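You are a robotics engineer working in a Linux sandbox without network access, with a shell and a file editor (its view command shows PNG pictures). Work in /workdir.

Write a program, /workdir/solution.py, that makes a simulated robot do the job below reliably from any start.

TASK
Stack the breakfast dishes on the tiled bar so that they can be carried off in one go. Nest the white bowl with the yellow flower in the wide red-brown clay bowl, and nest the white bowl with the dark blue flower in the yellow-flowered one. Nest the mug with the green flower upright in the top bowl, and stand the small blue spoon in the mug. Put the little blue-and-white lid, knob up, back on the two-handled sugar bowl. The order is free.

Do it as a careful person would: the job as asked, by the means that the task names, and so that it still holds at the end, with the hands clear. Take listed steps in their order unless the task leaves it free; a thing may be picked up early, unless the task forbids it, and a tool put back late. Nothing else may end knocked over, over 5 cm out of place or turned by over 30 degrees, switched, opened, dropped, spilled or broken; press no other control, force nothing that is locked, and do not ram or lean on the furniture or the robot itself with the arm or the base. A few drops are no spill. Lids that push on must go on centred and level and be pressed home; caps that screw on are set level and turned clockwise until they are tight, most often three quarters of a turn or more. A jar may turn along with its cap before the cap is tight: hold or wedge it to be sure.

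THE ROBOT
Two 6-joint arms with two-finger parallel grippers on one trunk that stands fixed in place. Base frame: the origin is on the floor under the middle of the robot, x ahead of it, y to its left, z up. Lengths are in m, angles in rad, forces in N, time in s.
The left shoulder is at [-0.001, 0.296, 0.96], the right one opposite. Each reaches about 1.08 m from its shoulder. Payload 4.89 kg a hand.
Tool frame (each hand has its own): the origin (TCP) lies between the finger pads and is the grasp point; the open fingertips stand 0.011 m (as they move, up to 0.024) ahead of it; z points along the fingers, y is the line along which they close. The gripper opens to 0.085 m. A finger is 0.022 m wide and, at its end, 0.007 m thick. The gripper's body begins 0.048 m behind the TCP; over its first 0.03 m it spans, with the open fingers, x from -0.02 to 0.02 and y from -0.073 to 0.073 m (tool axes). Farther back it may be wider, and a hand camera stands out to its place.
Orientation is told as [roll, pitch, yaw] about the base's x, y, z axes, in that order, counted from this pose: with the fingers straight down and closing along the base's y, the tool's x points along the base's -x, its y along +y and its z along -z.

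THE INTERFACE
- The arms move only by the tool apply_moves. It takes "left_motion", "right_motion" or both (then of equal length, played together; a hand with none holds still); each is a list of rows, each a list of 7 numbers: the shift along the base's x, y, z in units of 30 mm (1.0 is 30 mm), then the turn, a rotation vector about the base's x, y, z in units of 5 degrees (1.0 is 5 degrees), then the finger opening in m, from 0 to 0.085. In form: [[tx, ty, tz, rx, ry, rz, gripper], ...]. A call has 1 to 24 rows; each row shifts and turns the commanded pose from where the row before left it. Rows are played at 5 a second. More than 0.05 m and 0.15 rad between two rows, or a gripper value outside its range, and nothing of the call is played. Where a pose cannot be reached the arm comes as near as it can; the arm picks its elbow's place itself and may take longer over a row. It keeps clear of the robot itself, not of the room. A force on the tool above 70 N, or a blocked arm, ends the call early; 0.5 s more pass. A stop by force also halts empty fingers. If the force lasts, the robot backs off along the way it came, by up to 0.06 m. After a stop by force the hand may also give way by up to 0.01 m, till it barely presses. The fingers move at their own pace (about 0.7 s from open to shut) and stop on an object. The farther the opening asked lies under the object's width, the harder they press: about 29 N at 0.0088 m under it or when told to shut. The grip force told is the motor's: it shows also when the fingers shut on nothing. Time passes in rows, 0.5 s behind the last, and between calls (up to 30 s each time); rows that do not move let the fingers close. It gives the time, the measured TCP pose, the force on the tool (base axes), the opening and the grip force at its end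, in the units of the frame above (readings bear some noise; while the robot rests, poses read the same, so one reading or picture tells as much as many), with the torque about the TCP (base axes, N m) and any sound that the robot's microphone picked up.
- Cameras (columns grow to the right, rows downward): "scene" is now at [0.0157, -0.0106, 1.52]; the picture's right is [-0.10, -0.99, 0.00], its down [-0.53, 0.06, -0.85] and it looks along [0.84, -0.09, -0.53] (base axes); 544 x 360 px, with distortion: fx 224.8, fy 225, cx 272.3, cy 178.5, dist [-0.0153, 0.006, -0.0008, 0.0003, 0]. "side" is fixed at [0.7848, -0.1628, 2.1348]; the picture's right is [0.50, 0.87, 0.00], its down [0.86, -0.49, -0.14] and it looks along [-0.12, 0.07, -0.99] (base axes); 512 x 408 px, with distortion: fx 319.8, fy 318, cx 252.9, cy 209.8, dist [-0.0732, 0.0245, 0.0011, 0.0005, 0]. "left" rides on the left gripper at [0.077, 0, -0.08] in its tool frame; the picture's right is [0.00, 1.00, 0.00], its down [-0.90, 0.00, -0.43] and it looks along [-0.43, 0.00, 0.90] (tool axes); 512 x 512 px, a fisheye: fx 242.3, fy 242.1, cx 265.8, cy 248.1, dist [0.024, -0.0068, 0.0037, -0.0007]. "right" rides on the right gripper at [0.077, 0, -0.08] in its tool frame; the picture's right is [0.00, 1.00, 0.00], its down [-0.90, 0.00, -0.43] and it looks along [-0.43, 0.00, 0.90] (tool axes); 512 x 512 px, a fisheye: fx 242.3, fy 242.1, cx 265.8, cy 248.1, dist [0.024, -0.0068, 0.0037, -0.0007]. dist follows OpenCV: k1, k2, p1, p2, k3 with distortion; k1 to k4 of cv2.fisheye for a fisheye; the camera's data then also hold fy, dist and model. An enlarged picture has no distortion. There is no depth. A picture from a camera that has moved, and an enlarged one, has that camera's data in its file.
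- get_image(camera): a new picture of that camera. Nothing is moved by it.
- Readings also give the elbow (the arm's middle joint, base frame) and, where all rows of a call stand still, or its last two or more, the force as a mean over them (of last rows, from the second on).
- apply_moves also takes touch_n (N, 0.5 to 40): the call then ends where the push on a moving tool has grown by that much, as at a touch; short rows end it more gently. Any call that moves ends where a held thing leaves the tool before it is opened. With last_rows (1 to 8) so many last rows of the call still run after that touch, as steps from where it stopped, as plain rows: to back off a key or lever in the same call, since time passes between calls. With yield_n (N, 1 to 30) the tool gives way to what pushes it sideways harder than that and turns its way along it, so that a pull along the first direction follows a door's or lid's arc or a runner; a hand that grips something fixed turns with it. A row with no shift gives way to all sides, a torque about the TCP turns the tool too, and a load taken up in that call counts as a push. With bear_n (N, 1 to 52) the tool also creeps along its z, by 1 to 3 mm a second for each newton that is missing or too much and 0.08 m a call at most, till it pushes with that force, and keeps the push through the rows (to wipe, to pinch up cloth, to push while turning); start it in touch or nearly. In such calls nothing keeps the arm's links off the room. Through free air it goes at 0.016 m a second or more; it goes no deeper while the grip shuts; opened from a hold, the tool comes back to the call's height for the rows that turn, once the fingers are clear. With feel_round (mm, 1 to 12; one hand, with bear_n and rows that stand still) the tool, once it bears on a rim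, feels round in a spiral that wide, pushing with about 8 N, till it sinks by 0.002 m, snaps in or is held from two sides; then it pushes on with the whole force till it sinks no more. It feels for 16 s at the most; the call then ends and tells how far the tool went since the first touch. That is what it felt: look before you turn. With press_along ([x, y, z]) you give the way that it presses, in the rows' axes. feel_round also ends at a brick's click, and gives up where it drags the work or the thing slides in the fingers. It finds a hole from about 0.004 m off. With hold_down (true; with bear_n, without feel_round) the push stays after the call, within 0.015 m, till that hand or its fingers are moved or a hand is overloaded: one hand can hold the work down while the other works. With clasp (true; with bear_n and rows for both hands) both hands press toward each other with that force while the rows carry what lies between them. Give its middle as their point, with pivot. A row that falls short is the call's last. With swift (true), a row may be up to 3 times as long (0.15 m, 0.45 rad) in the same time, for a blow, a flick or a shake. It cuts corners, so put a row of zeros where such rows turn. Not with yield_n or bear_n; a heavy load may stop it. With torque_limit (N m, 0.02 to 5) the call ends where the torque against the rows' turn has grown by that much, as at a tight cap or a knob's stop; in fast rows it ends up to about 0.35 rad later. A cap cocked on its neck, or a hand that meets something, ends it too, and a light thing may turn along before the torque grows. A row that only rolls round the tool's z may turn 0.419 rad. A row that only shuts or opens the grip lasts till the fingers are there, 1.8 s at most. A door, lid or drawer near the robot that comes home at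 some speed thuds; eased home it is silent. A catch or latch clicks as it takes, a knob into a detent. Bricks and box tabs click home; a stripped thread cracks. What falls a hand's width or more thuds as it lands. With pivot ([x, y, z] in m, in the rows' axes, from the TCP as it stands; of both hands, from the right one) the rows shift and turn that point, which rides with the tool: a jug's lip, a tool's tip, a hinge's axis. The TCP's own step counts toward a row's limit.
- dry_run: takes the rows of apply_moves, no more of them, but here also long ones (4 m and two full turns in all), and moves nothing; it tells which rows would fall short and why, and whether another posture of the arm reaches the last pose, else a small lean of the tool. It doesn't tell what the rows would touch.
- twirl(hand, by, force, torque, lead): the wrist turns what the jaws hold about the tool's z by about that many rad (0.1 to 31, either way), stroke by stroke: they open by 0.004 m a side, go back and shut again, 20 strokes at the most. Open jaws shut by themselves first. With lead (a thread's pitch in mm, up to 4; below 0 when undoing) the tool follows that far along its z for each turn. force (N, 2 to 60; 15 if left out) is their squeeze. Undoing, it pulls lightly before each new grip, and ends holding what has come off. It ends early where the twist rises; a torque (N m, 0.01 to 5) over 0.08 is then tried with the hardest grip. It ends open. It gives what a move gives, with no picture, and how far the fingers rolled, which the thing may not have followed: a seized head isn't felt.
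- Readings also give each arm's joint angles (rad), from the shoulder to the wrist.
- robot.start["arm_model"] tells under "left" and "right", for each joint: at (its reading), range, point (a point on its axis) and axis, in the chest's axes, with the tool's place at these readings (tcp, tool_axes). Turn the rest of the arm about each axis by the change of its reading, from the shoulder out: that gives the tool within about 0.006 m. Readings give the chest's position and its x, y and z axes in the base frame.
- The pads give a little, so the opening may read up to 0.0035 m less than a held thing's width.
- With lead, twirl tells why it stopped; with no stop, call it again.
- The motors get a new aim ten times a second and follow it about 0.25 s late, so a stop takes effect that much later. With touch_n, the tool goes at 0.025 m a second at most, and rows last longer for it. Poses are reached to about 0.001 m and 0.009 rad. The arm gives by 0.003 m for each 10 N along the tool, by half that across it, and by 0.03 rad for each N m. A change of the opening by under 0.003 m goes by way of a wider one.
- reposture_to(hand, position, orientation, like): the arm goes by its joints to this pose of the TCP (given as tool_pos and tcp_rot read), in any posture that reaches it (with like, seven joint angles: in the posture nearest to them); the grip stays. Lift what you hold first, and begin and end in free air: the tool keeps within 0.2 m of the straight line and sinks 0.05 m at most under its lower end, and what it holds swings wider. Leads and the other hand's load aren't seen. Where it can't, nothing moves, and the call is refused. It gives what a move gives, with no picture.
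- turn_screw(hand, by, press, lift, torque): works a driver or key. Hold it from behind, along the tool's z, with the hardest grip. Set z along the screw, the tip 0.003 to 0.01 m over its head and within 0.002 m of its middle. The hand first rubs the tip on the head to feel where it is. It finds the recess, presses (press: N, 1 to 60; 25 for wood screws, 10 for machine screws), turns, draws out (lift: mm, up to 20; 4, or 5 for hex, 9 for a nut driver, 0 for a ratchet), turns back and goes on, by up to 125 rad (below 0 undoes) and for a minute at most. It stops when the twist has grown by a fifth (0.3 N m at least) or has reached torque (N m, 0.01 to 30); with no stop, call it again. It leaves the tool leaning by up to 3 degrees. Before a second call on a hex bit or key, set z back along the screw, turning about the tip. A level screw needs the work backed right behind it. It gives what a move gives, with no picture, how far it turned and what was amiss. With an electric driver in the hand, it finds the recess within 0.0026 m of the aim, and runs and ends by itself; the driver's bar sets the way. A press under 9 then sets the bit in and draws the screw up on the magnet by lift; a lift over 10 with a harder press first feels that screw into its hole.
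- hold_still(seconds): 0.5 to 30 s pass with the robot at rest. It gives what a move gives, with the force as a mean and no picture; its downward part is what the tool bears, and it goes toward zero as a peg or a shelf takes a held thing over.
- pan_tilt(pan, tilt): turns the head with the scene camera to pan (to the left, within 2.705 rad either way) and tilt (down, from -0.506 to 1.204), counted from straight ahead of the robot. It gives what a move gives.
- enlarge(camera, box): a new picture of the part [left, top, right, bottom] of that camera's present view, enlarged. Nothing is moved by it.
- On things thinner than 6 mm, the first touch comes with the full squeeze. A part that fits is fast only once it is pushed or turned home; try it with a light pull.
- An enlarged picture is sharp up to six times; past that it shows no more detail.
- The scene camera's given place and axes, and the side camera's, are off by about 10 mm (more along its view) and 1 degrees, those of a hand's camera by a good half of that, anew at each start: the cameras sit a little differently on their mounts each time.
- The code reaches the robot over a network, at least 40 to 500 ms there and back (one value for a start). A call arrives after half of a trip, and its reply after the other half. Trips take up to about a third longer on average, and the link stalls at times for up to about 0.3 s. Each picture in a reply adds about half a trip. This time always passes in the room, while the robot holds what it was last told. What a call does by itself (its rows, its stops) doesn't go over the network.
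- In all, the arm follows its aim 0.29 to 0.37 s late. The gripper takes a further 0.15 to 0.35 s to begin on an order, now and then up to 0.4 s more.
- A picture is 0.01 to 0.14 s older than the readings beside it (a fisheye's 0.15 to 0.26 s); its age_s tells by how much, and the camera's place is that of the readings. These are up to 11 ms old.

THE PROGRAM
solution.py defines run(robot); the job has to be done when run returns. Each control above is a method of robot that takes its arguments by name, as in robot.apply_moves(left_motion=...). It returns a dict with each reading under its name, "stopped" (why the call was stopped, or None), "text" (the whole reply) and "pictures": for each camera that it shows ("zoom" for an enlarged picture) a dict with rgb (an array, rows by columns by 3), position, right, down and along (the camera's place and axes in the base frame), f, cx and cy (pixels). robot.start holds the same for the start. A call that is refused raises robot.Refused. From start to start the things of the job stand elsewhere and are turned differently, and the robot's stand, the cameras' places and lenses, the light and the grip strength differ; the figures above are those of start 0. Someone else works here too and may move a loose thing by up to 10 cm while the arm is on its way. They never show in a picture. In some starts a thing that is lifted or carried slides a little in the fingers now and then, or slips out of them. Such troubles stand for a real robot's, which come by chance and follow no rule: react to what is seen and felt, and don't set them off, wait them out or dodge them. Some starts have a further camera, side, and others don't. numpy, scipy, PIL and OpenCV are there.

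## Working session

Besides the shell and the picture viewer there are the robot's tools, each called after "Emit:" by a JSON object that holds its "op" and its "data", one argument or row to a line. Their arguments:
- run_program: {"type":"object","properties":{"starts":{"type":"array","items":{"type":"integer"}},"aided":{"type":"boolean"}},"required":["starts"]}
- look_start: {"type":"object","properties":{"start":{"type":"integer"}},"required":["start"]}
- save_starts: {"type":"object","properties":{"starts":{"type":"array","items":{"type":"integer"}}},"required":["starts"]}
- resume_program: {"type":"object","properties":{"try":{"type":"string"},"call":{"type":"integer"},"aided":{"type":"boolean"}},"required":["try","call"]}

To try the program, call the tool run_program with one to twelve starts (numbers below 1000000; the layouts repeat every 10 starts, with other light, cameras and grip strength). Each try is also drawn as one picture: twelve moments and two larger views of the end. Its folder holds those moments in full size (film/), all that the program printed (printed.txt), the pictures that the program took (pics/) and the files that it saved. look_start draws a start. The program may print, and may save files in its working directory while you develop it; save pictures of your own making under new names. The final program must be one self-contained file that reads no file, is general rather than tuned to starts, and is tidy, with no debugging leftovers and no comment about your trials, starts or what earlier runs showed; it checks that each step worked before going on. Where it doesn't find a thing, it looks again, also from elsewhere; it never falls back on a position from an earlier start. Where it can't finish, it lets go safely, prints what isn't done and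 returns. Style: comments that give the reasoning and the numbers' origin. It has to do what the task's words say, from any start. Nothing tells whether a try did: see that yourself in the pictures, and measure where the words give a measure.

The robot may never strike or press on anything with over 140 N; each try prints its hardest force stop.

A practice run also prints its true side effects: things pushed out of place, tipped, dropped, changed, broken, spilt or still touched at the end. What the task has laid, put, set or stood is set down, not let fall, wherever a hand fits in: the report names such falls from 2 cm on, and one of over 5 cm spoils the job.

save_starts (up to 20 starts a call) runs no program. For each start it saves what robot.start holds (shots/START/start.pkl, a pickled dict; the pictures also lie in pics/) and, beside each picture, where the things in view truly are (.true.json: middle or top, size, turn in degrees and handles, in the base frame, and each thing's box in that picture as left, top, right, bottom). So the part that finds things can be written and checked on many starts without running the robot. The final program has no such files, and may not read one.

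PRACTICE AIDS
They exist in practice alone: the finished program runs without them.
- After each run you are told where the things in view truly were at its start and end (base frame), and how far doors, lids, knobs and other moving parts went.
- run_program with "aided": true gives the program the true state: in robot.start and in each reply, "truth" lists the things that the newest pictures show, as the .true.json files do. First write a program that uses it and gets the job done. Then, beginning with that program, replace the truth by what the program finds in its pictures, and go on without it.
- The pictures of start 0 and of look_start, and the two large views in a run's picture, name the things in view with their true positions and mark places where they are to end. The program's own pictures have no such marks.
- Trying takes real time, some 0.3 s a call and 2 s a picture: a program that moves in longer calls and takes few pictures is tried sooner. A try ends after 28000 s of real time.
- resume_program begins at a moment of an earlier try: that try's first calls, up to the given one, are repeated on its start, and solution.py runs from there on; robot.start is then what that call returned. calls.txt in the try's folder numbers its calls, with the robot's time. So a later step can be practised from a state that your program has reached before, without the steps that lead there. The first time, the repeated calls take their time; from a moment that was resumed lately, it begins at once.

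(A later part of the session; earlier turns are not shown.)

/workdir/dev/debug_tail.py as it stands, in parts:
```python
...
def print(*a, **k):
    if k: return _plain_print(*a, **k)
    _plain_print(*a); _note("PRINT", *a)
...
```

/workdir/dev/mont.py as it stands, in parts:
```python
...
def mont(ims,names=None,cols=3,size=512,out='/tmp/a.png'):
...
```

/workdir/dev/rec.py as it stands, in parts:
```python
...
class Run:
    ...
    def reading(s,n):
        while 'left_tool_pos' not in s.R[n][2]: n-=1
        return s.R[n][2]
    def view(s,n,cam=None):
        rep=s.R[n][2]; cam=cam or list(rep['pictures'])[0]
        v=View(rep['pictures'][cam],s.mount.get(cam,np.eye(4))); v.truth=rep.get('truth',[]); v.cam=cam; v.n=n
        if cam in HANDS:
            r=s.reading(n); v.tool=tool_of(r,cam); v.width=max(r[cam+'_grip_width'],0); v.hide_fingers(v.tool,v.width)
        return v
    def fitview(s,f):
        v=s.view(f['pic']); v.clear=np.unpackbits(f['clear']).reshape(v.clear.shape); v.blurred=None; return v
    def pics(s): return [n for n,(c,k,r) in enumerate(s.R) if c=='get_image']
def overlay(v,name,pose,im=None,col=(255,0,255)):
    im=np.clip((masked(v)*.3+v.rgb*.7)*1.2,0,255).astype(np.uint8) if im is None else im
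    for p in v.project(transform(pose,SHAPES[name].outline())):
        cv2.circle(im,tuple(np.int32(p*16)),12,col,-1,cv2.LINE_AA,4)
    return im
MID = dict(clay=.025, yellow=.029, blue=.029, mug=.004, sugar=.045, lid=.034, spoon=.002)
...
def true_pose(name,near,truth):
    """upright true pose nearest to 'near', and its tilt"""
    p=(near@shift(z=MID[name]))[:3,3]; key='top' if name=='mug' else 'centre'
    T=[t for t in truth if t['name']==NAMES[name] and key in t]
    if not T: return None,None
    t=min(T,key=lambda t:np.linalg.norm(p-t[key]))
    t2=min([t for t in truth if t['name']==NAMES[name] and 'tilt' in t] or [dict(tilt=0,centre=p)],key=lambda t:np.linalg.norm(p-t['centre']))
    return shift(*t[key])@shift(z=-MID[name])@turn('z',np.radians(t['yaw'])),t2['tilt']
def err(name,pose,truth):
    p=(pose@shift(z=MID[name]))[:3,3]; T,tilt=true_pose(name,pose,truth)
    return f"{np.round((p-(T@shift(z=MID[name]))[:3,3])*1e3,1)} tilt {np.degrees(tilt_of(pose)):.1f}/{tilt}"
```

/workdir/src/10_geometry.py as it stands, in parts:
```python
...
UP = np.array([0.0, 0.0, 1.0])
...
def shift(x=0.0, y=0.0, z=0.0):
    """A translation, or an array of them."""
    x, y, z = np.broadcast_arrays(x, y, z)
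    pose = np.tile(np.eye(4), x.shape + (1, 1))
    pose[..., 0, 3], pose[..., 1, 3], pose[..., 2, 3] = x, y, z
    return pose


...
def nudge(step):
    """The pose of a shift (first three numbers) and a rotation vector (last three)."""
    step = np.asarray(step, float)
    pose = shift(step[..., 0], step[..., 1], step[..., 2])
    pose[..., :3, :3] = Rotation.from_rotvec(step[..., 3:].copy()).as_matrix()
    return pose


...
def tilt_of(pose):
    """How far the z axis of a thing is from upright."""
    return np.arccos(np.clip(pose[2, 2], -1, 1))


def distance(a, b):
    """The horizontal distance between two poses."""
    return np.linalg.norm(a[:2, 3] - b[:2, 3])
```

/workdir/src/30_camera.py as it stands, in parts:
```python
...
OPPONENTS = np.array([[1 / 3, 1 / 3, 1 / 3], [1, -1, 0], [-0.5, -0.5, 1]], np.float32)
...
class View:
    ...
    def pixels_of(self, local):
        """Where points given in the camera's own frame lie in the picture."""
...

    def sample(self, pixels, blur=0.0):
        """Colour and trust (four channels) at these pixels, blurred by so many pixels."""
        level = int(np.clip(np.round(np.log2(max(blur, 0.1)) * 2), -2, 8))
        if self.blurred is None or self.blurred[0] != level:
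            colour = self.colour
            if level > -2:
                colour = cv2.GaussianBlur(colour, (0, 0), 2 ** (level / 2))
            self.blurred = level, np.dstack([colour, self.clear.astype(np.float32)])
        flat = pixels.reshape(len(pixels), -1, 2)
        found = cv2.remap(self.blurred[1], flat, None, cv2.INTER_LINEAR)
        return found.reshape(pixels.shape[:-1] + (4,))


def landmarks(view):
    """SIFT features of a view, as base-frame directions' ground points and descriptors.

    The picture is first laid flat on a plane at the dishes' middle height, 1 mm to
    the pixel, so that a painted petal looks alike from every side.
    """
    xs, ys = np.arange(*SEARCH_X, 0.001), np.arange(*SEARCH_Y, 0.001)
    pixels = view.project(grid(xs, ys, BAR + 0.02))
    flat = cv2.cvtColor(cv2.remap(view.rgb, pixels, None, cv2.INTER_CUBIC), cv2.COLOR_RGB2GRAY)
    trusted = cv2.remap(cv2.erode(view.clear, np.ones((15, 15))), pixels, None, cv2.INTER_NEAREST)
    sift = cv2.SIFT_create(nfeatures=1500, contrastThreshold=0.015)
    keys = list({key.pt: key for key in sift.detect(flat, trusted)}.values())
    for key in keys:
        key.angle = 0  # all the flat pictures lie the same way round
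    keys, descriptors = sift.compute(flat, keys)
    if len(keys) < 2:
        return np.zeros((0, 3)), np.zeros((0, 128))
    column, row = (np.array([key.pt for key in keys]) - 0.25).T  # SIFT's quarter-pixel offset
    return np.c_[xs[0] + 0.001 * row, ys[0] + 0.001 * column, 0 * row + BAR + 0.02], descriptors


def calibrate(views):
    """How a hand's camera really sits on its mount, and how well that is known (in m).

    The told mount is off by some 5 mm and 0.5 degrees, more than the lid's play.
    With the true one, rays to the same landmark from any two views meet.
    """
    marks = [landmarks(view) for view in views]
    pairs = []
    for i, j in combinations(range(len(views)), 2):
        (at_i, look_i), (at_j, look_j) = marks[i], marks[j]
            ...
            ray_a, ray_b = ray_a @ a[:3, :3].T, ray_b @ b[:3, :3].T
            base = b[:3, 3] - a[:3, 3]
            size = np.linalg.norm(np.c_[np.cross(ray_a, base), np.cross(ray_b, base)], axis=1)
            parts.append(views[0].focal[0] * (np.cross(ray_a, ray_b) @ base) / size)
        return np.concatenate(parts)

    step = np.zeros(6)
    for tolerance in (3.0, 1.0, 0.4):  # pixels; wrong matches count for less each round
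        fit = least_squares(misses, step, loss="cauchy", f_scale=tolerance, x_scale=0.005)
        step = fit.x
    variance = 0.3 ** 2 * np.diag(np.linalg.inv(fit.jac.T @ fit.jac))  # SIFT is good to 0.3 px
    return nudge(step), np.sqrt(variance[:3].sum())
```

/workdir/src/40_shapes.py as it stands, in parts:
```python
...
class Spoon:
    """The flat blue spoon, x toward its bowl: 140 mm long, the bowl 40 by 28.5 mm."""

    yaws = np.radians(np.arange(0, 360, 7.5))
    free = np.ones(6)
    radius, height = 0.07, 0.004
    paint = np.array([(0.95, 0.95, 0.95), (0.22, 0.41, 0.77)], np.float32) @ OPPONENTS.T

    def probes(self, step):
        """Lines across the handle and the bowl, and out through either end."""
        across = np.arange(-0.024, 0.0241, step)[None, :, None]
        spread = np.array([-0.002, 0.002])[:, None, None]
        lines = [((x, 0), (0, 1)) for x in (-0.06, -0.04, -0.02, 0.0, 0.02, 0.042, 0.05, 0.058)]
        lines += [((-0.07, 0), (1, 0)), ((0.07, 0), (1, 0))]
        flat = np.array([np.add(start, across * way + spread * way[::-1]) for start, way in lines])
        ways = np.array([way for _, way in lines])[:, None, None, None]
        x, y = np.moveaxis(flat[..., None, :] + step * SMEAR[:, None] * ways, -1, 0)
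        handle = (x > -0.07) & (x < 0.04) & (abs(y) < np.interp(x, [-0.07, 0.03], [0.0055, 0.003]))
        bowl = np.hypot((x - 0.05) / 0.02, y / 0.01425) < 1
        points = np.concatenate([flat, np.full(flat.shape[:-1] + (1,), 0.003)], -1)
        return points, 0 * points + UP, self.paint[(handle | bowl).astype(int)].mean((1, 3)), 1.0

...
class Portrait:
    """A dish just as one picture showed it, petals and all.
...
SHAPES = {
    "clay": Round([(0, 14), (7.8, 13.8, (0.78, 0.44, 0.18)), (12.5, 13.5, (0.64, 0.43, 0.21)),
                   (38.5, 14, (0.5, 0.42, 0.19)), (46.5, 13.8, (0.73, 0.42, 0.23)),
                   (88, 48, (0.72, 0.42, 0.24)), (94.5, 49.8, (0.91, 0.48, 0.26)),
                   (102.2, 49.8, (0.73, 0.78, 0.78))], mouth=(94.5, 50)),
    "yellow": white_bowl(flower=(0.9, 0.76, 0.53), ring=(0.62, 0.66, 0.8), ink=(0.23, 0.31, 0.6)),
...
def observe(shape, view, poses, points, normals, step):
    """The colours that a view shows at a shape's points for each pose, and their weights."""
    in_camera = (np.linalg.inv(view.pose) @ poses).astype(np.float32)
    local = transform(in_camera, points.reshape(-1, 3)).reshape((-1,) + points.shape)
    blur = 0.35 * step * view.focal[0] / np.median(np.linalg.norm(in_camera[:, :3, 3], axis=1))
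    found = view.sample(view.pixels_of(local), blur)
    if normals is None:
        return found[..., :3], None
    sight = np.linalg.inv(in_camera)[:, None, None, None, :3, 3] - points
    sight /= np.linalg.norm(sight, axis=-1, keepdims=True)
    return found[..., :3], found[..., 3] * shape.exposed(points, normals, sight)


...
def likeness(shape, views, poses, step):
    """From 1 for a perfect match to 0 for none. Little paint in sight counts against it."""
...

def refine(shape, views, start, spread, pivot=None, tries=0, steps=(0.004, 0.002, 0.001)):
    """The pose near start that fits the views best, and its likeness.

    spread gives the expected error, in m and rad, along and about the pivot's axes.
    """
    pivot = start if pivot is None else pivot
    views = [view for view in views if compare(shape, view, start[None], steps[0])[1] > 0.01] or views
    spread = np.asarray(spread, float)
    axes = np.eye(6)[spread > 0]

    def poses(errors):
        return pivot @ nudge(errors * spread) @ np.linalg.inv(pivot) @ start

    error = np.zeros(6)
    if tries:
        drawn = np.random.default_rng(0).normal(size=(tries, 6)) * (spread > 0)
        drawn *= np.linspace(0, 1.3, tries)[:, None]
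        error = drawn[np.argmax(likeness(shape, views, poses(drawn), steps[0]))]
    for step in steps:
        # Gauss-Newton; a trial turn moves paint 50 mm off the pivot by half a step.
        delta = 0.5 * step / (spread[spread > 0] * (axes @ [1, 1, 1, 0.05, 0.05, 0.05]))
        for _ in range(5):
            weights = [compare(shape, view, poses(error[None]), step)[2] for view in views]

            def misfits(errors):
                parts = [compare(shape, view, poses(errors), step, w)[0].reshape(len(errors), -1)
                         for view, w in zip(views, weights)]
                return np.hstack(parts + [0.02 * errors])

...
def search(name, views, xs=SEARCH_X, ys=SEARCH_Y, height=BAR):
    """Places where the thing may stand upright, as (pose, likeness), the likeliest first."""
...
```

View /tmp/a.png

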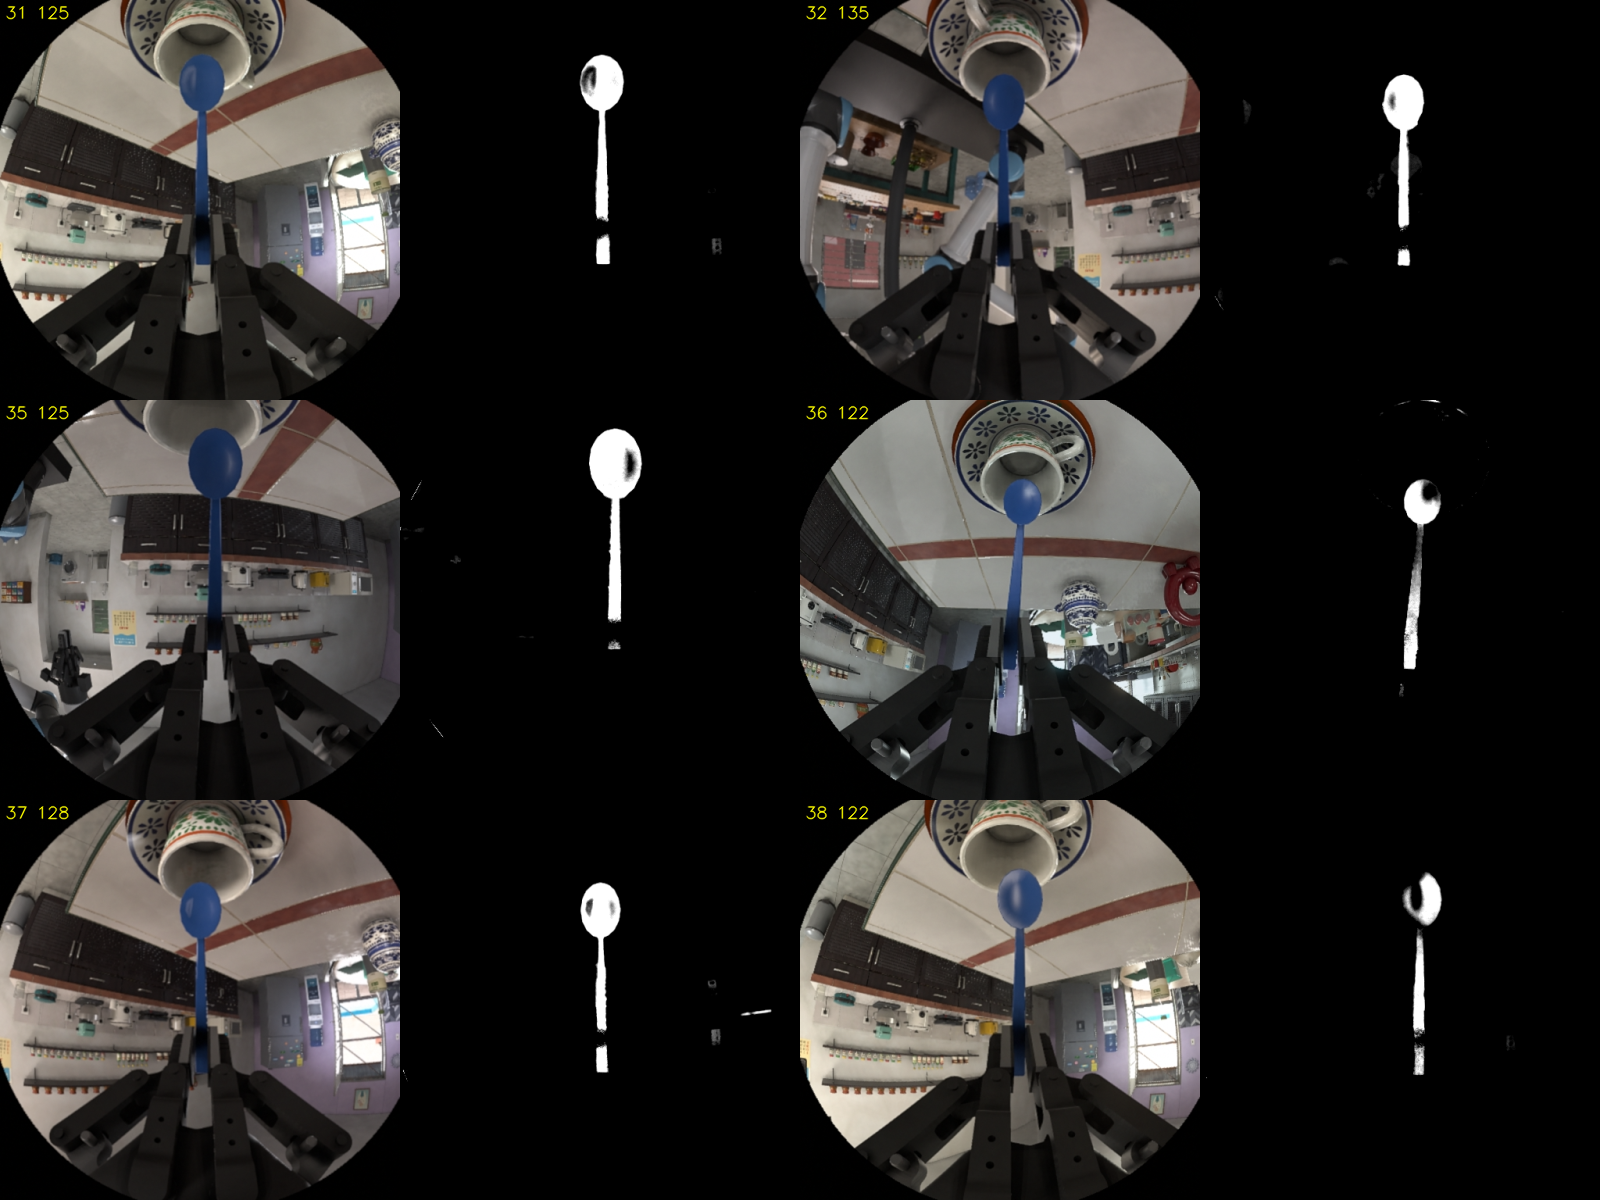

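```bash
cd /workdir && cat > /tmp/e2.py <<'EOF'
import sys,copy; sys.path.insert(0,'/workdir/dev')
from rec import *
def blue_only(v):
    light,rg,by=np.moveaxis(v.colour,-1,0)
    m=np.clip(np.minimum(-rg/.2,by/.5)/(light+.1)*2-1,0,1)
    w=copy.copy(v); w.blurred=None; w.colour=Spoon.paint[0]+m[...,None]*(Spoon.paint[1]-Spoon.paint[0]); return w,m
ims=[];names=[]
for s in (31,32,33,34,35,36,37,38):
    r=Run(f'008_start{s}')
    fs=[f for f in r.F if f['caller']=='check_grip' and f['name']=='spoon']
    grip=None
    for i,f in enumerate(fs[:2]):
        v=r.view(f['pic']); w,m=blue_only(v)
        start=f['start'] if grip is None else v.tool@grip
        pose,like=refine(SHAPES['spoon'],[w],start,f['spread'],**f['k'])
        grip=np.linalg.inv(v.tool)@pose
        t=[t for t in v.truth if t['name']=='enamel spoon']
        print(s,i,f'{like:.2f}',err('spoon',pose,v.truth) if t else '', 'old',f"{f['like']:.2f}",err('spoon',f['pose'],v.truth) if t else '', 'start',err('spoon',f['start'],v.truth) if t else '')
        if i==1 or s in(33,34): ims.append(overlay(v,'spoon',pose,np.dstack([np.uint8(m*255)]*3))); names.append(f'{s} {f["pic"]}')
mont(ims,names,cols=4,size=300)
EOF
python /tmp/e2.py
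```

```text
31 0 0.91 [ 0.   2.1 -0.3] tilt 3.1/0 old 0.91 [0.  1.9 0.6] tilt 2.3/0 start [0.1 1.  0.5] tilt 0.1/0
31 1 0.89 [-0.6  0.9 -1.9] tilt 65.1/63 old 0.71 [-5.1  5.2 -6.7] tilt 75.2/63 start [-0.9  0.8 -1.9] tilt 64.8/63
32 0 0.91 [-1.6  3.1 -1.6] tilt 3.6/0 old 0.90 [-0.9  1.6 -0.1] tilt 1.0/0 start [-0.7  1.4  0.3] tilt 0.0/0
32 1 0.89 [-0.1  0.  -0.5] tilt 63.6/64 old 0.65 [ 0.8  1.1 -1.6] tilt 66.6/64 start [ 0.8 -0.2 -1.5] tilt 64.9/64
33 0 0.92 [-2.9  0.2  6.9] tilt 12.9/0 old 0.89 [-2.7  0.7 17.4] tilt 15.7/0 start [-11.1   1.6  39.9] tilt 0.0/0
35 0 0.93 [-1.6 -0.2 -1.5] tilt 1.7/1 old 0.91 [-1.2  0.  -0.4] tilt 1.3/1 start [ 5.5 -7.3 -0.1] tilt 0.0/1
35 1 0.90 [ 0.3 -0.7 -0.9] tilt 66.2/65 old 0.70 [-0.4 -0.1  2.7] tilt 62.4/65 start [ 0.1  0.1 -1.3] tilt 64.9/65
36 0 0.92 [-0.1 -2.1  0.9] tilt 2.9/0 old 0.91 [-0.1 -1.6  1.5] tilt 3.0/0 start [-5.  -1.6  0.6] tilt 0.3/0
36 1 0.85 [-0.4 -0.   0. ] tilt 64.1/64 old 0.75 [-1.5  0.1 -4.2] tilt 82.9/64 start [-1.   1.5 -0.5] tilt 65.2/64
37 0 0.91 [ 2.3  1.9 -5.6] tilt 1.1/0 old 0.85 [ 2.1  1.4 -5. ] tilt 1.5/0 start [ 1.9  1.1 -0.1] tilt 0.1/0
37 1 0.91 [ 1.3 -0.8 -4.3] tilt 70.5/67 old 0.71 [-0.2  0.9  1.7] tilt 66.2/67 start [ 2.7 -2.  -4.5] tilt 65.0/67
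38 0 0.89 [-1.7 -5.1 -2.9] tilt 4.2/0 old 0.89 [ 0.3 -2.3 -0.2] tilt 2.1/0 start [ 0.6 -0.9 -0.3] tilt 0.0/0
38 1 0.78 [ 4.2 -3.  -5.7] tilt 71.7/65 old 0.74 [ 1.9 -1.2 -1.7] tilt 68.5/65 start [-2.7  0.7 -4.3] tilt 65.4/65
```

View /tmp/a.png

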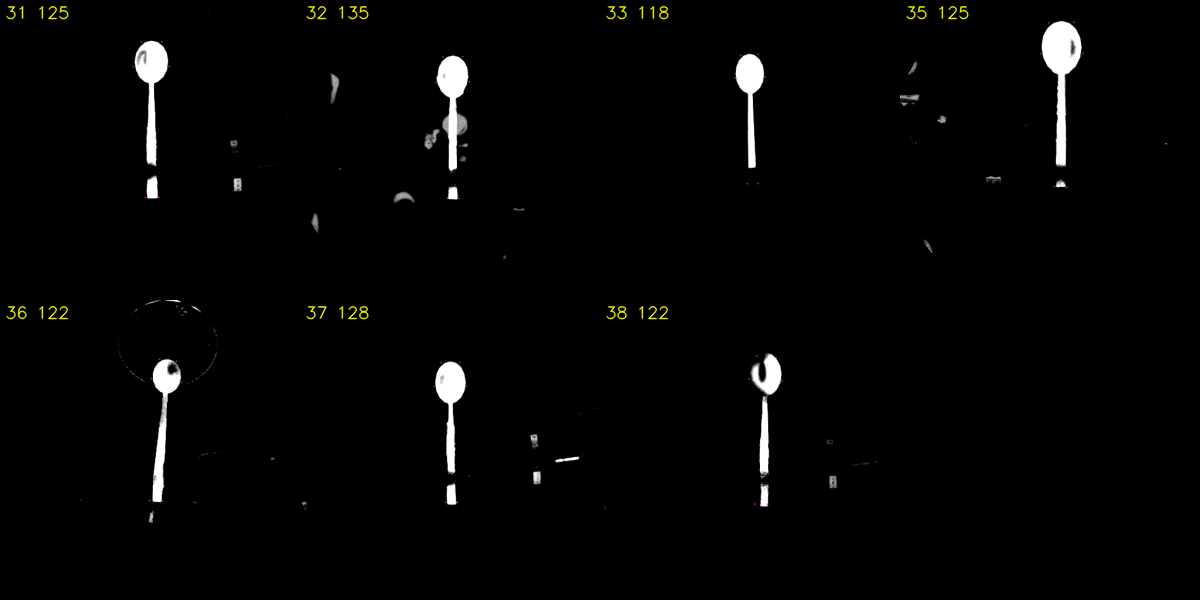

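```bash
cd /workdir && sed -i 's|m=np.clip(np.minimum(-rg/.2,by/.5)/(light+.1)\*2-1,0,1)|m=np.clip(np.minimum(-rg/float(sys.argv[1]),by/float(sys.argv[2]))*2-1,0,1)|' /tmp/e2.py && python /tmp/e2.py .05 .25 | cut -d o -f1; echo; python /tmp/e2.py .04 .18 | cut -d o -f1
```

```text
31 0 0.91 [-0.1  2.  -0.1] tilt 1.8/0 
31 1 0.92 [-0.6  0.9 -1.6] tilt 64.8/63 
32 0 0.92 [-1.5  3.  -0.7] tilt 3.4/0 
32 1 0.86 [0.5 0.5 2.5] tilt 60.6/64 
33 0 0.93 [-3.3  0.2 11.4] tilt 14.9/0 
35 0 0.93 [ -2.3  -0.2 -14.6] tilt 15.2/1 
35 1 0.94 [  3.  -15.2  -9.2] tilt 46.7/65 
36 0 0.91 [-0.1 -3.1  2. ] tilt 3.5/0 
36 1 0.92 [-2.4  0.2 -0.2] tilt 66.5/64 
37 0 0.91 [ 2.2  1.3 -0.4] tilt 2.8/0 
37 1 0.92 [ 0.3  0.2 -0.9] tilt 67.5/67 
38 0 0.93 [ 0.3 -2.  -1.3] tilt 1.0/0 
38 1 0.91 [ 1.4 -0.9 -2.7] tilt 68.1/65 

31 0 0.92 [-0.2  0.9  0.8] tilt 0.7/0 
31 1 0.91 [-0.8  1.1 -0.6] tilt 63.9/63 
32 0 0.92 [-0.9  1.6  0.9] tilt 1.2/0 
32 1 0.85 [0.9 0.9 2.8] tilt 60.4/64 
33 0 0.94 [-3.2  0.3 14.2] tilt 15.1/0 
35 0 0.92 [-1.   0.3  0.2] tilt 1.6/1 
35 1 0.92 [ 0.1 -0.1  0.1] tilt 65.0/65 
36 0 0.93 [-0.2 -1.5  1.1] tilt 1.8/0 
36 1 0.93 [-2.   0.1  0.8] tilt 65.0/64 
37 0 0.94 [1.6 0.6 0.9] tilt 1.4/0 
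37 1 0.92 [-0.2  0.9  0.4] tilt 66.6/67 
38 0 0.94 [ 0.7 -1.4 -1. ] tilt 1.0/0 
38 1 0.93 [ 1.1 -0.7 -1.3] tilt 66.3/65 
```

View /tmp/a.png

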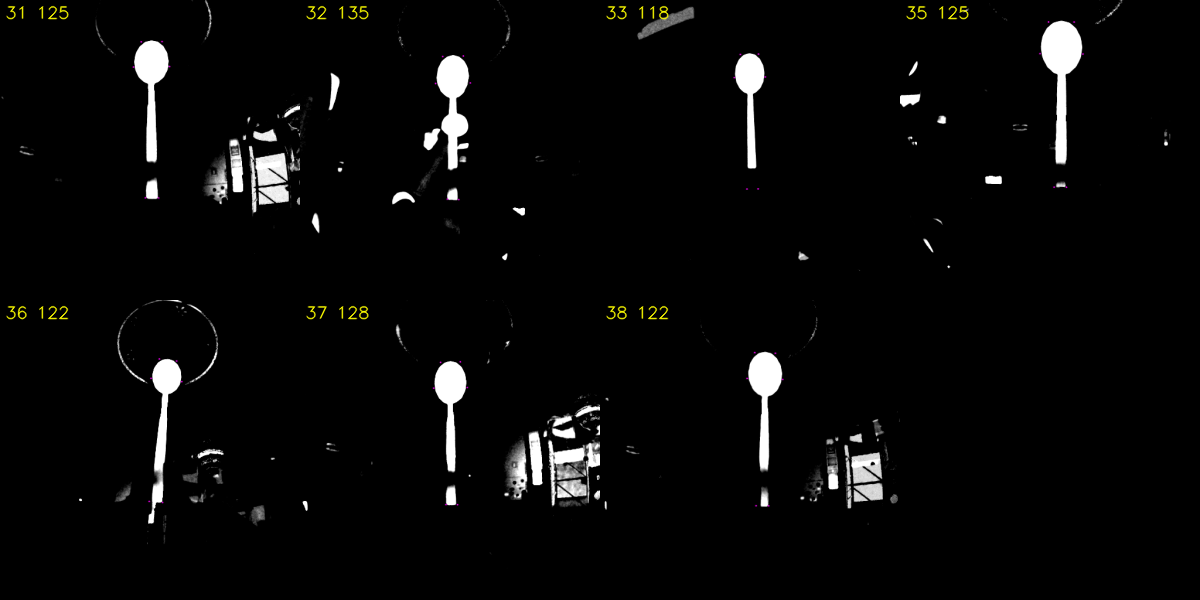

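```bash
cd /workdir && python - <<'EOF'
s=open('src/40_shapes.py').read()
s=s.replace("""        error = drawn[np.argmax(likeness(shape, views, poses(drawn), steps[0]))]
""","""        doubt = ((DOUBT * drawn) ** 2).sum(1)
        error = drawn[np.argmax(likeness(shape, views, poses(drawn), steps[0]) - doubt)]
""").replace("return np.hstack(parts + [0.02 * errors])","return np.hstack(parts + [DOUBT * errors])")
s=s.replace("""def refine(shape""","""# An error of the expected size has to earn 0.005 in likeness, about the likeness's own noise.
DOUBT = 0.005 ** 0.5


def refine(shape""")
open('src/40_shapes.py','w').write(s)
EOF
python /tmp/e2.py .05 .25 | cut -d o -f1; echo; python /tmp/e2.py .04 .18 | cut -d o -f1
cat > /tmp/e3.py <<'EOF'
import sys; sys.path.insert(0,'/workdir/dev')
from rec import *
import collections,data
for D in (.02,.07):
  data.DOUBT=D
  st=collections.defaultdict(list)
  for s in range(30,39):
    r=Run(f'008_start{s}'); last={}
    for f in r.F:
        name=f['name']
        if name=='spoon': continue
        if f['caller']=='sight':
            if last.get(name,(0,0,0))[2]!='fixed':
                v=r.fitview(f); last[name]=[v,f,None]
            continue
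        if f['caller']=='check_grip' and last[name][2] is None:
            v0,f0,_=last[name]; p0,_=refine(SHAPES[name],[v0],f0['start'],f0['spread'],**f0['k']); last[name]=[Portrait(SHAPES[name],v0,p0),f0,'fixed']
        v=r.fitview(f)
        T,tilt=true_pose(name,f['pose'],v.truth)
        if T is None: continue
        pose,like=refine(last[name][0],[v],f['start'],f['spread'],**f['k'])
        e=((pose@shift(z=MID[name]))[:3,3]-(T@shift(z=MID[name]))[:3,3])*1e3
        st[name,f['caller']].append((like,np.hypot(*e[:2]),abs(e[2]),abs(np.degrees(tilt_of(pose))-tilt)))
  for n,a in st.items():
    a=np.array(a); print(D,n,len(a),'like min',a[:,0].min().round(2),'mean',a.mean(0).round(2),'max',a.max(0)[1:].round(1))
EOF
time python /tmp/e3.py
```

```text
31 0 0.91 [-0.1  1.5 -0.2] tilt 1.1/0 
31 1 0.92 [-0.4  0.7 -1.5] tilt 64.3/63 
32 0 0.92 [-1.2  2.2 -0.5] tilt 1.4/0 
32 1 0.85 [0.6 0.6 1.9] tilt 61.7/64 
33 0 0.91 [-3.6  0.5 19.5] tilt 18.1/0 
35 0 0.86 [-1.8  0.5 -0.3] tilt 2.0/1 
35 1 0.89 [ 0.5 -0.7 -1.7] tilt 66.7/65 
36 0 0.91 [-0.1 -1.9  0.9] tilt 3.0/0 
36 1 0.92 [-1.3  0.   0. ] tilt 65.0/64 
37 0 0.91 [ 1.9  1.1 -0.8] tilt 1.8/0 
37 1 0.92 [ 0.3  0.2 -1.5] tilt 68.1/67 
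38 0 0.93 [ 0.5 -1.6 -0.9] tilt 0.5/0 
38 1 0.91 [ 1.4 -1.  -2.7] tilt 67.8/65 

31 0 0.92 [-0.2  0.9  0.7] tilt 0.4/0 
31 1 0.92 [-0.6  0.9 -0.5] tilt 63.5/63 
32 0 0.92 [-0.9  1.5  0.6] tilt 0.4/0 
32 1 0.85 [1.  1.1 2.5] tilt 61.2/64 
33 0 0.92 [-3.3  0.5 20.5] tilt 17.3/0 
35 0 0.88 [-1.2  0.5  0.2] tilt 1.0/1 
35 1 0.91 [ 0.6 -0.2 -0.3] tilt 65.1/65 
36 0 0.93 [-0.1 -1.6  1. ] tilt 3.0/0 
36 1 0.93 [-1.3  0.1  0.7] tilt 64.3/64 
37 0 0.93 [1.4 0.4 0.7] tilt 0.8/0 
37 1 0.92 [-0.4  0.9  0. ] tilt 67.2/67 
38 0 0.94 [ 0.8 -1.3 -0.2] tilt 0.5/0 
38 1 0.92 [ 1.  -0.7 -1.6] tilt 66.5/65 
0.02 ('yellow', 'check_grip') 27 like min 0.87 mean [0.92 1.46 0.45 0.45] max [2.7 1.  0.9]
0.02 ('yellow', 'verify') 9 like min 0.9 mean [0.92 1.29 0.23 0.09] max [2.9 0.4 0.2]
0.02 ('blue', 'check_grip') 37 like min 0.85 mean [0.91 1.82 1.05 0.61] max [3.4 2.7 1.8]
0.02 ('blue', 'verify') 8 like min 0.79 mean [0.9  1.72 0.45 0.17] max [2.6 0.9 0.6]
0.02 ('lid', 'check_grip') 24 like min 0.78 mean [0.87 0.84 0.32 0.33] max [1.8 0.9 0.9]
0.02 ('lid', 'verify') 8 like min 0.75 mean [0.8  0.86 0.36 0.53] max [1.5 1.  0.7]
0.02 ('mug', 'check_grip') 24 like min 0.86 mean [0.91 1.23 1.4  0.51] max [3.3 3.5 1.5]
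0.02 ('mug', 'verify') 8 like min 0.36 mean [0.44 4.07 2.52 1.24] max [7.6 6.5 3.4]
0.07 ('yellow', 'check_grip') 27 like min 0.85 mean [0.92 1.39 0.45 0.47] max [2.5 1.1 1.3]
0.07 ('yellow', 'verify') 9 like min 0.9 mean [0.92 1.26 0.2  0.15] max [2.6 0.7 0.4]
0.07 ('blue', 'check_grip') 37 like min 0.8 mean [0.9  1.85 1.04 0.62] max [3.4 2.5 1.9]
0.07 ('blue', 'verify') 8 like min 0.79 mean [0.9  1.6  0.75 0.28] max [3.2 1.4 0.6]
0.07 ('lid', 'check_grip') 24 like min 0.78 mean [0.87 0.85 0.32 0.36] max [1.8 1.  1.1]
0.07 ('lid', 'verify') 8 like min 0.75 mean [0.8  0.83 0.28 0.34] max [1.3 0.8 0.5]
0.07 ('mug', 'check_grip') 24 like min 0.86 mean [0.91 1.18 1.25 0.52] max [3.2 3.  1.6]
0.07 ('mug', 'verify') 8 like min 0.37 mean [0.44 3.   1.49 1.23] max [5.2 3.  2.5]
real	3m3.720s
user	4m11.841s
sys	0m4.314s
```

```bash
cd /workdir && cat > /tmp/e4.py <<'EOF'
import sys; sys.path.insert(0,'/workdir/dev')
from rec import *
import collections
rng=np.random.default_rng(int(sys.argv[1]))
tr=collections.defaultdict(list); fa=collections.defaultdict(list)
for s in map(int,sys.argv[2:]):
    r=Run(f'008_start{s}')
    for f in r.F:
        if f['caller']!='sight': continue
        v=r.fitview(f); name=f['name']
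        T,tilt=true_pose(name,f['pose'],v.truth)
        if T is None or distance(T,f['start'])>.02: continue
        n=f['pic']; prev=r.R[n-1][1]
        kind=('close' if prev.get('touch_n') else 'far')+('H' if v.width<.045 and r.reading(n)[v.cam+'_finger_force']>3 else '')
        sp=np.array([.006,.006,0,0,0,.1])*SHAPES[name].free
        base=f['pose'] if f['like']>.45 else f['start']
        pose,like=refine(SHAPES[name],[v],base,sp,tries=150); tr[name,kind].append(like)
        for k in range(6):
            a=rng.uniform(0,6.28); d=rng.uniform(.015,.1) if k%2 else rng.uniform(.015,.04)
            p,l=refine(SHAPES[name],[v],shift(d*np.cos(a),d*np.sin(a))@base,sp,tries=150)
            if distance(p,pose)>.006: fa[name,kind].append(l)
pickle.dump((tr,fa),open(f'/tmp/e4_{sys.argv[1]}.pkl','wb'))
EOF
export OMP_NUM_THREADS=1 OPENBLAS_NUM_THREADS=1; (python /tmp/e4.py 0 30 31 32 33 34 & python /tmp/e4.py 1 35 36 37 38; wait); python - <<'EOF'
import pickle,numpy as np
A=[pickle.load(open(f'/tmp/e4_{i}.pkl','rb')) for i in (0,1)]
for k in sorted(A[0][0]):
    t=np.sort(A[0][0][k]+A[1][0][k]); f=np.sort(A[0][1][k]+A[1][1][k])
    print(k,len(t),'true low',t[:3].round(2),'median',np.median(t).round(2),'| false',len(f),f[-4:].round(2))
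EOF
grep -h "True \[" runs/008_start3*/trace.txt | cut -d']' -f2- | sort | cut -c1-70
```

```text
('blue', 'close') 9 true low [0.81 0.82 0.82] median 0.83 | false 50 [0.34 0.34 0.34 0.34]
('blue', 'closeH') 8 true low [0.63 0.66 0.67] median 0.7 | false 45 [0.26 0.28 0.29 0.33]
('blue', 'far') 17 true low [0.67 0.83 0.83] median 0.85 | false 89 [0.34 0.35 0.37 0.44]
('blue', 'farH') 8 true low [0.72 0.74 0.76] median 0.77 | false 46 [0.32 0.33 0.34 0.36]
('clay', 'closeH') 9 true low [0.59 0.6  0.6 ] median 0.63 | false 37 [0.24 0.27 0.27 0.29]
('clay', 'farH') 9 true low [0.69 0.72 0.73] median 0.75 | false 41 [0.19 0.2  0.21 0.22]
('lid', 'close') 8 true low [0.62 0.65 0.65] median 0.67 | false 43 [0.3  0.3  0.31 0.33]
('lid', 'far') 16 true low [0.65 0.65 0.65] median 0.67 | false 88 [0.22 0.23 0.26 0.31]
('mug', 'close') 8 true low [0.5  0.55 0.56] median 0.57 | false 45 [0.2  0.2  0.21 0.21]
('mug', 'far') 17 true low [0.61 0.65 0.66] median 0.67 | false 97 [0.24 0.25 0.42 0.42]
('mug', 'farH') 6 true low [0.36 0.63 0.64] median 0.66 | false 35 [0.28 0.28 0.31 0.34]
('spoon', 'close') 8 true low [0.75 0.85 0.85] median 0.86 | false 26 [0.39 0.4  0.4  0.47]
('spoon', 'far') 8 true low [0.83 0.88 0.89] median 0.9 | false 23 [0.33 0.34 0.34 0.39]
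('sugar', 'closeH') 8 true low [0.69 0.7  0.71] median 0.72 | false 42 [0.41 0.45 0.45 0.47]
('sugar', 'farH') 8 true low [0.71 0.72 0.72] median 0.73 | false 43 [0.37 0.38 0.41 0.46]
('yellow', 'close') 9 true low [0.83 0.83 0.84] median 0.86 | false 40 [0.27 0.32 0.34 0.39]
('yellow', 'closeH') 14 true low [0.13 0.18 0.18] median 0.21 | false 79 [0.22 0.22 0.27 0.33]
('yellow', 'far') 18 true low [0.84 0.85 0.85] median 0.86 | false 74 [0.34 0.35 0.37 0.39]
('yellow', 'farH') 14 true low [0.79 0.85 0.85] median 0.87 | false 60 [0.32 0.33 0.39 0.4 ]
 blue True [ 0.0011 -0.0006  0.0153] 0.6 0.0038
 blue True [-0.0004 -0.0005  0.0147] 0.4 0.0031
 blue True [-0.0008  0.0001  0.0149] 0.3 0.0019
 blue True [-0.0008  0.0004  0.0145] 0.3 0.0015
 blue True [-0.0009 -0.0003  0.0143] 0.2 0.0009
 blue True [0.0009 0.0014 0.015 ] 0.4 0.0026
 blue True [0.0018 0.0009 0.0146] 0.6 0.003
 blue True [0.0032 0.0002 0.0146] 0.5 0.0037
 lid True [-0.0002 -0.0016  0.0836] 2.3 -0.0001
 lid True [-0.0003 -0.0009  0.0846] 0.5 -0.0001
 lid True [-0.0008 -0.0011  0.0837] 0.4 0.0001
 lid True [-0.0011 -0.0005  0.0836] 1.3 -0.0001
 lid True [-0.0012 -0.001   0.0831] 2.0 -0.0002
 lid True [-0.0014 -0.0006  0.0837] 1.4 0.0008
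 lid True [-0.0014 -0.0007  0.0847] 0.4 -0.0005
 lid True [-0.0017 -0.0005  0.0835] 1.9 -0.0006
 mug True [ 0.0011 -0.002   0.0176] 0.7 0.0009
 mug True [ 0.0011 -0.0032  0.015 ] 2.2 -0.0019
 mug True [ 0.0014 -0.0029  0.0175] 3.3 0.0018
 mug True [ 0.0048 -0.0025  0.0188] 4.6 0.0016
 mug True [-0.0002 -0.001   0.0167] 0.5 0.001
 mug True [-0.0007  0.0002  0.0175] 1.0 0.0025
 mug True [0.0017 0.0004 0.0168] 1.5 0.0032
 mug True [0.0041 0.0002 0.0187] 2.6 0.0022
 yellow True [ 0.0009 -0.0001  0.0146] 0.4 0.0005
 yellow True [ 0.0018 -0.0014  0.0148] 0.5 0.0007
 yellow True [-0.0001 -0.0001  0.0141] 0.6 0.0019
 yellow True [-0.0001 -0.0012  0.0139] 0.5 -0.0004
 yellow True [-0.0008  0.0005  0.0136] 0.4 0.0005
 yellow True [-0.0013 -0.0005  0.0147] 0.4 0.0
 yellow True [0.0001 0.0001 0.0143] 0.4 0.0008
 yellow True [0.001  0.0004 0.0139] 0.4 -0.0007
 yellow True [0.0016 0.0001 0.0143] 0.5 0.0003
```

```bash
cd /workdir && python - <<'EOF'
s=open('src/30_camera.py').read()
a=s.index("    def sample(self"); b=s.index("def landmarks")
s=s[:a]+'''    def sample(self, pixels, blur=0.0, enamel=False):
        """Colour and trust (four channels) at these pixels, blurred by so many pixels.

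        With `enamel`, the colour is 1 where it is the spoon's blue and 0 elsewhere.
        """
        level = int(np.clip(np.round(np.log2(max(blur, 0.1)) * 2), -2, 8))
        if self.blurred is None or self.blurred[0] != (level, enamel):
            colour = self.colour
            if enamel:
                # The spoon reads -0.19 and 0.45 in the two hues, half that in shade or
                # glint. The dishes' navy ink has next to none of the first.
                hue = np.minimum(colour[..., 1] / -0.04, colour[..., 2] / 0.18)
                colour = np.dstack([np.clip(2 * hue - 1, 0, 1)] * 3)
            if level > -2:
                colour = cv2.GaussianBlur(colour, (0, 0), 2 ** (level / 2))
            self.blurred = (level, enamel), np.dstack([colour, np.float32(self.clear)])
        flat = pixels.reshape(len(pixels), -1, 2)
        found = cv2.remap(self.blurred[1], flat, None, cv2.INTER_LINEAR)
        return found.reshape(pixels.shape[:-1] + (4,))


'''+s[b:]
s=s.replace('''    """How a hand's camera really sits on its mount, and how well that is known (in m).''','''    """How a hand's camera really sits on its mount.''')
a=s.index("        fit = least_squares(misses")
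s=s[:a]+'''        step = least_squares(misses, step, loss="cauchy", f_scale=tolerance, x_scale=0.005).x
    return nudge(step)


'''
open('src/30_camera.py','w').write(s)
s=open('src/40_shapes.py').read()
s=s.replace("""    paint = np.array([(0.95, 0.95, 0.95), (0.22, 0.41, 0.77)], np.float32) @ OPPONENTS.T
""","")
s=s.replace("""        return points, 0 * points + UP, self.paint[(handle | bowl).astype(int)].mean((1, 3)), 1.0""","""        return points, 0 * points + UP, (handle | bowl).mean((1, 3))[..., None] * np.ones(3), 1.0""")
s=s.replace("found = view.sample(view.pixels_of(local), blur)","found = view.sample(view.pixels_of(local), blur, enamel=isinstance(shape, Spoon))")
open('src/40_shapes.py','w').write(s)
EOF
cat > /tmp/e5.py <<'EOF'
import sys; sys.path.insert(0,'/workdir/dev')
from rec import *
for s in map(int,sys.argv[1:]):
    r=Run(f'008_start{s}')
    P=r.pics()[:12]; vs=[r.view(n) for n in P if 'scene' not in r.R[n][2]['pictures']]
    r0=r.R[0][2]; vR=r.view(0,'right')
    views=vs[:4]+vs[5:6]+vs[6:8]
    truth=sum([v.truth for v in views],[])
    out=[]
    for name in SHAPES:
        f=search(name,views)
        if not f: out.append(name+' NONE'); continue
        T,_=true_pose(name,f[0][0],truth)
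        other=[l for p,l in f if distance(p,f[0][0])>.03]
        out.append(f"{name} {f[0][1]:.2f}/{max(other+[0]):.2f} {distance(T,f[0][0])*1e3:.1f}")
    e=[]
    for f in r.F:
        if f['name']=='spoon' and f['caller']=='sight':
            v=r.fitview(f); p,l=refine(SHAPES['spoon'],[v],f['start'],f['spread'],**f['k']); e.append(f"{l:.2f} {err('spoon',p,v.truth)[:16]}")
    print(s,*out,*e,sep=' | ')
EOF
export OMP_NUM_THREADS=1 OPENBLAS_NUM_THREADS=1; time (python /tmp/e5.py 30 31 32 33 34 & python /tmp/e5.py 35 36 37 38 39; wait)
```

```text
30 | clay 0.80/0.00 0.5 | yellow 0.82/0.00 1.0 | blue 0.81/0.00 0.5 | mug 0.70/0.19 0.9 | sugar 0.76/0.00 0.7 | lid 0.69/0.16 0.5 | spoon 0.94/0.00 0.9
31 | clay 0.80/0.00 0.9 | yellow 0.80/0.00 0.8 | blue 0.79/0.00 1.7 | mug 0.69/0.15 1.0 | sugar 0.68/0.21 1.2 | lid 0.61/0.17 0.9 | spoon 0.91/0.00 1.3 | 0.95 [-0.5  1.4 -0. ] | 0.95 [-0.   0.6 -0. ]
32 | clay 0.76/0.00 0.7 | yellow 0.80/0.00 0.7 | blue 0.75/0.00 1.2 | mug 0.71/0.27 1.0 | sugar 0.71/0.00 2.3 | lid 0.55/0.23 0.6 | spoon 0.73/0.27 2.6 | 0.95 [-0.2  1.2  0. ] | 0.95 [0.2 1.8 0. ] ti
33 | clay 0.75/0.00 1.1 | yellow 0.84/0.00 1.7 | blue 0.59/0.19 3.4 | mug 0.65/0.20 0.9 | sugar 0.65/0.22 2.1 | lid 0.64/0.10 1.9 | spoon 0.93/0.00 1.5 | 0.95 [-0.4  0.2  0. ] | 0.95 [-0.9  0.   0. ]
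34 | clay 0.80/0.00 0.3 | yellow 0.78/0.00 0.8 | blue 0.83/0.12 0.7 | mug 0.68/0.19 0.0 | sugar 0.77/0.00 0.5 | lid 0.62/0.13 0.4 | spoon 0.92/0.00 0.5 | 0.95 [ 0.1 -0.8  0. ] | 0.95 [-0.2 -0.8  0. ]
35 | clay 0.77/0.00 0.3 | yellow 0.83/0.00 1.0 | blue 0.76/0.22 0.6 | mug 0.71/0.00 1.0 | sugar 0.75/0.23 0.1 | lid 0.68/0.14 0.5 | spoon 0.95/0.00 1.0 | 0.95 [-0.9 -0.6  0. ] | 0.95 [-1.3 -0.6  0. ]
36 | clay 0.81/0.00 0.8 | yellow 0.87/0.00 0.9 | blue 0.87/0.00 0.6 | mug 0.74/0.23 1.2 | sugar 0.71/0.00 0.6 | lid 0.70/0.17 0.6 | spoon 0.92/0.34 1.5 | 0.95 [-0.6 -1.7 -0. ] | 0.95 [-0.6 -1.6  0. ]
37 | clay 0.79/0.00 0.5 | yellow 0.82/0.00 1.0 | blue 0.79/0.00 1.1 | mug 0.71/0.14 0.7 | sugar 0.74/0.00 1.4 | lid 0.63/0.20 1.2 | spoon 0.87/0.00 1.9 | 0.95 [ 1.5  0.5 -0. ] | 0.95 [1.7 0.5 0. ] ti
38 | clay 0.79/0.00 0.5 | yellow 0.83/0.00 0.8 | blue 0.81/0.00 0.5 | mug 0.71/0.41 0.8 | sugar 0.63/0.00 0.8 | lid 0.64/0.22 0.2 | spoon 0.93/0.51 0.8 | 0.95 [ 0.3 -1.3  0. ] | 0.95 [-0.1 -1.   0. ]
39 | clay 0.77/0.00 0.4 | yellow 0.79/0.00 0.6 | blue 0.72/0.00 1.0 | mug 0.69/0.16 0.3 | sugar 0.74/0.20 0.8 | lid 0.54/0.15 0.9 | spoon 0.93/0.34 0.4
real	4m34.879s
user	9m2.440s
sys	0m0.875s
```

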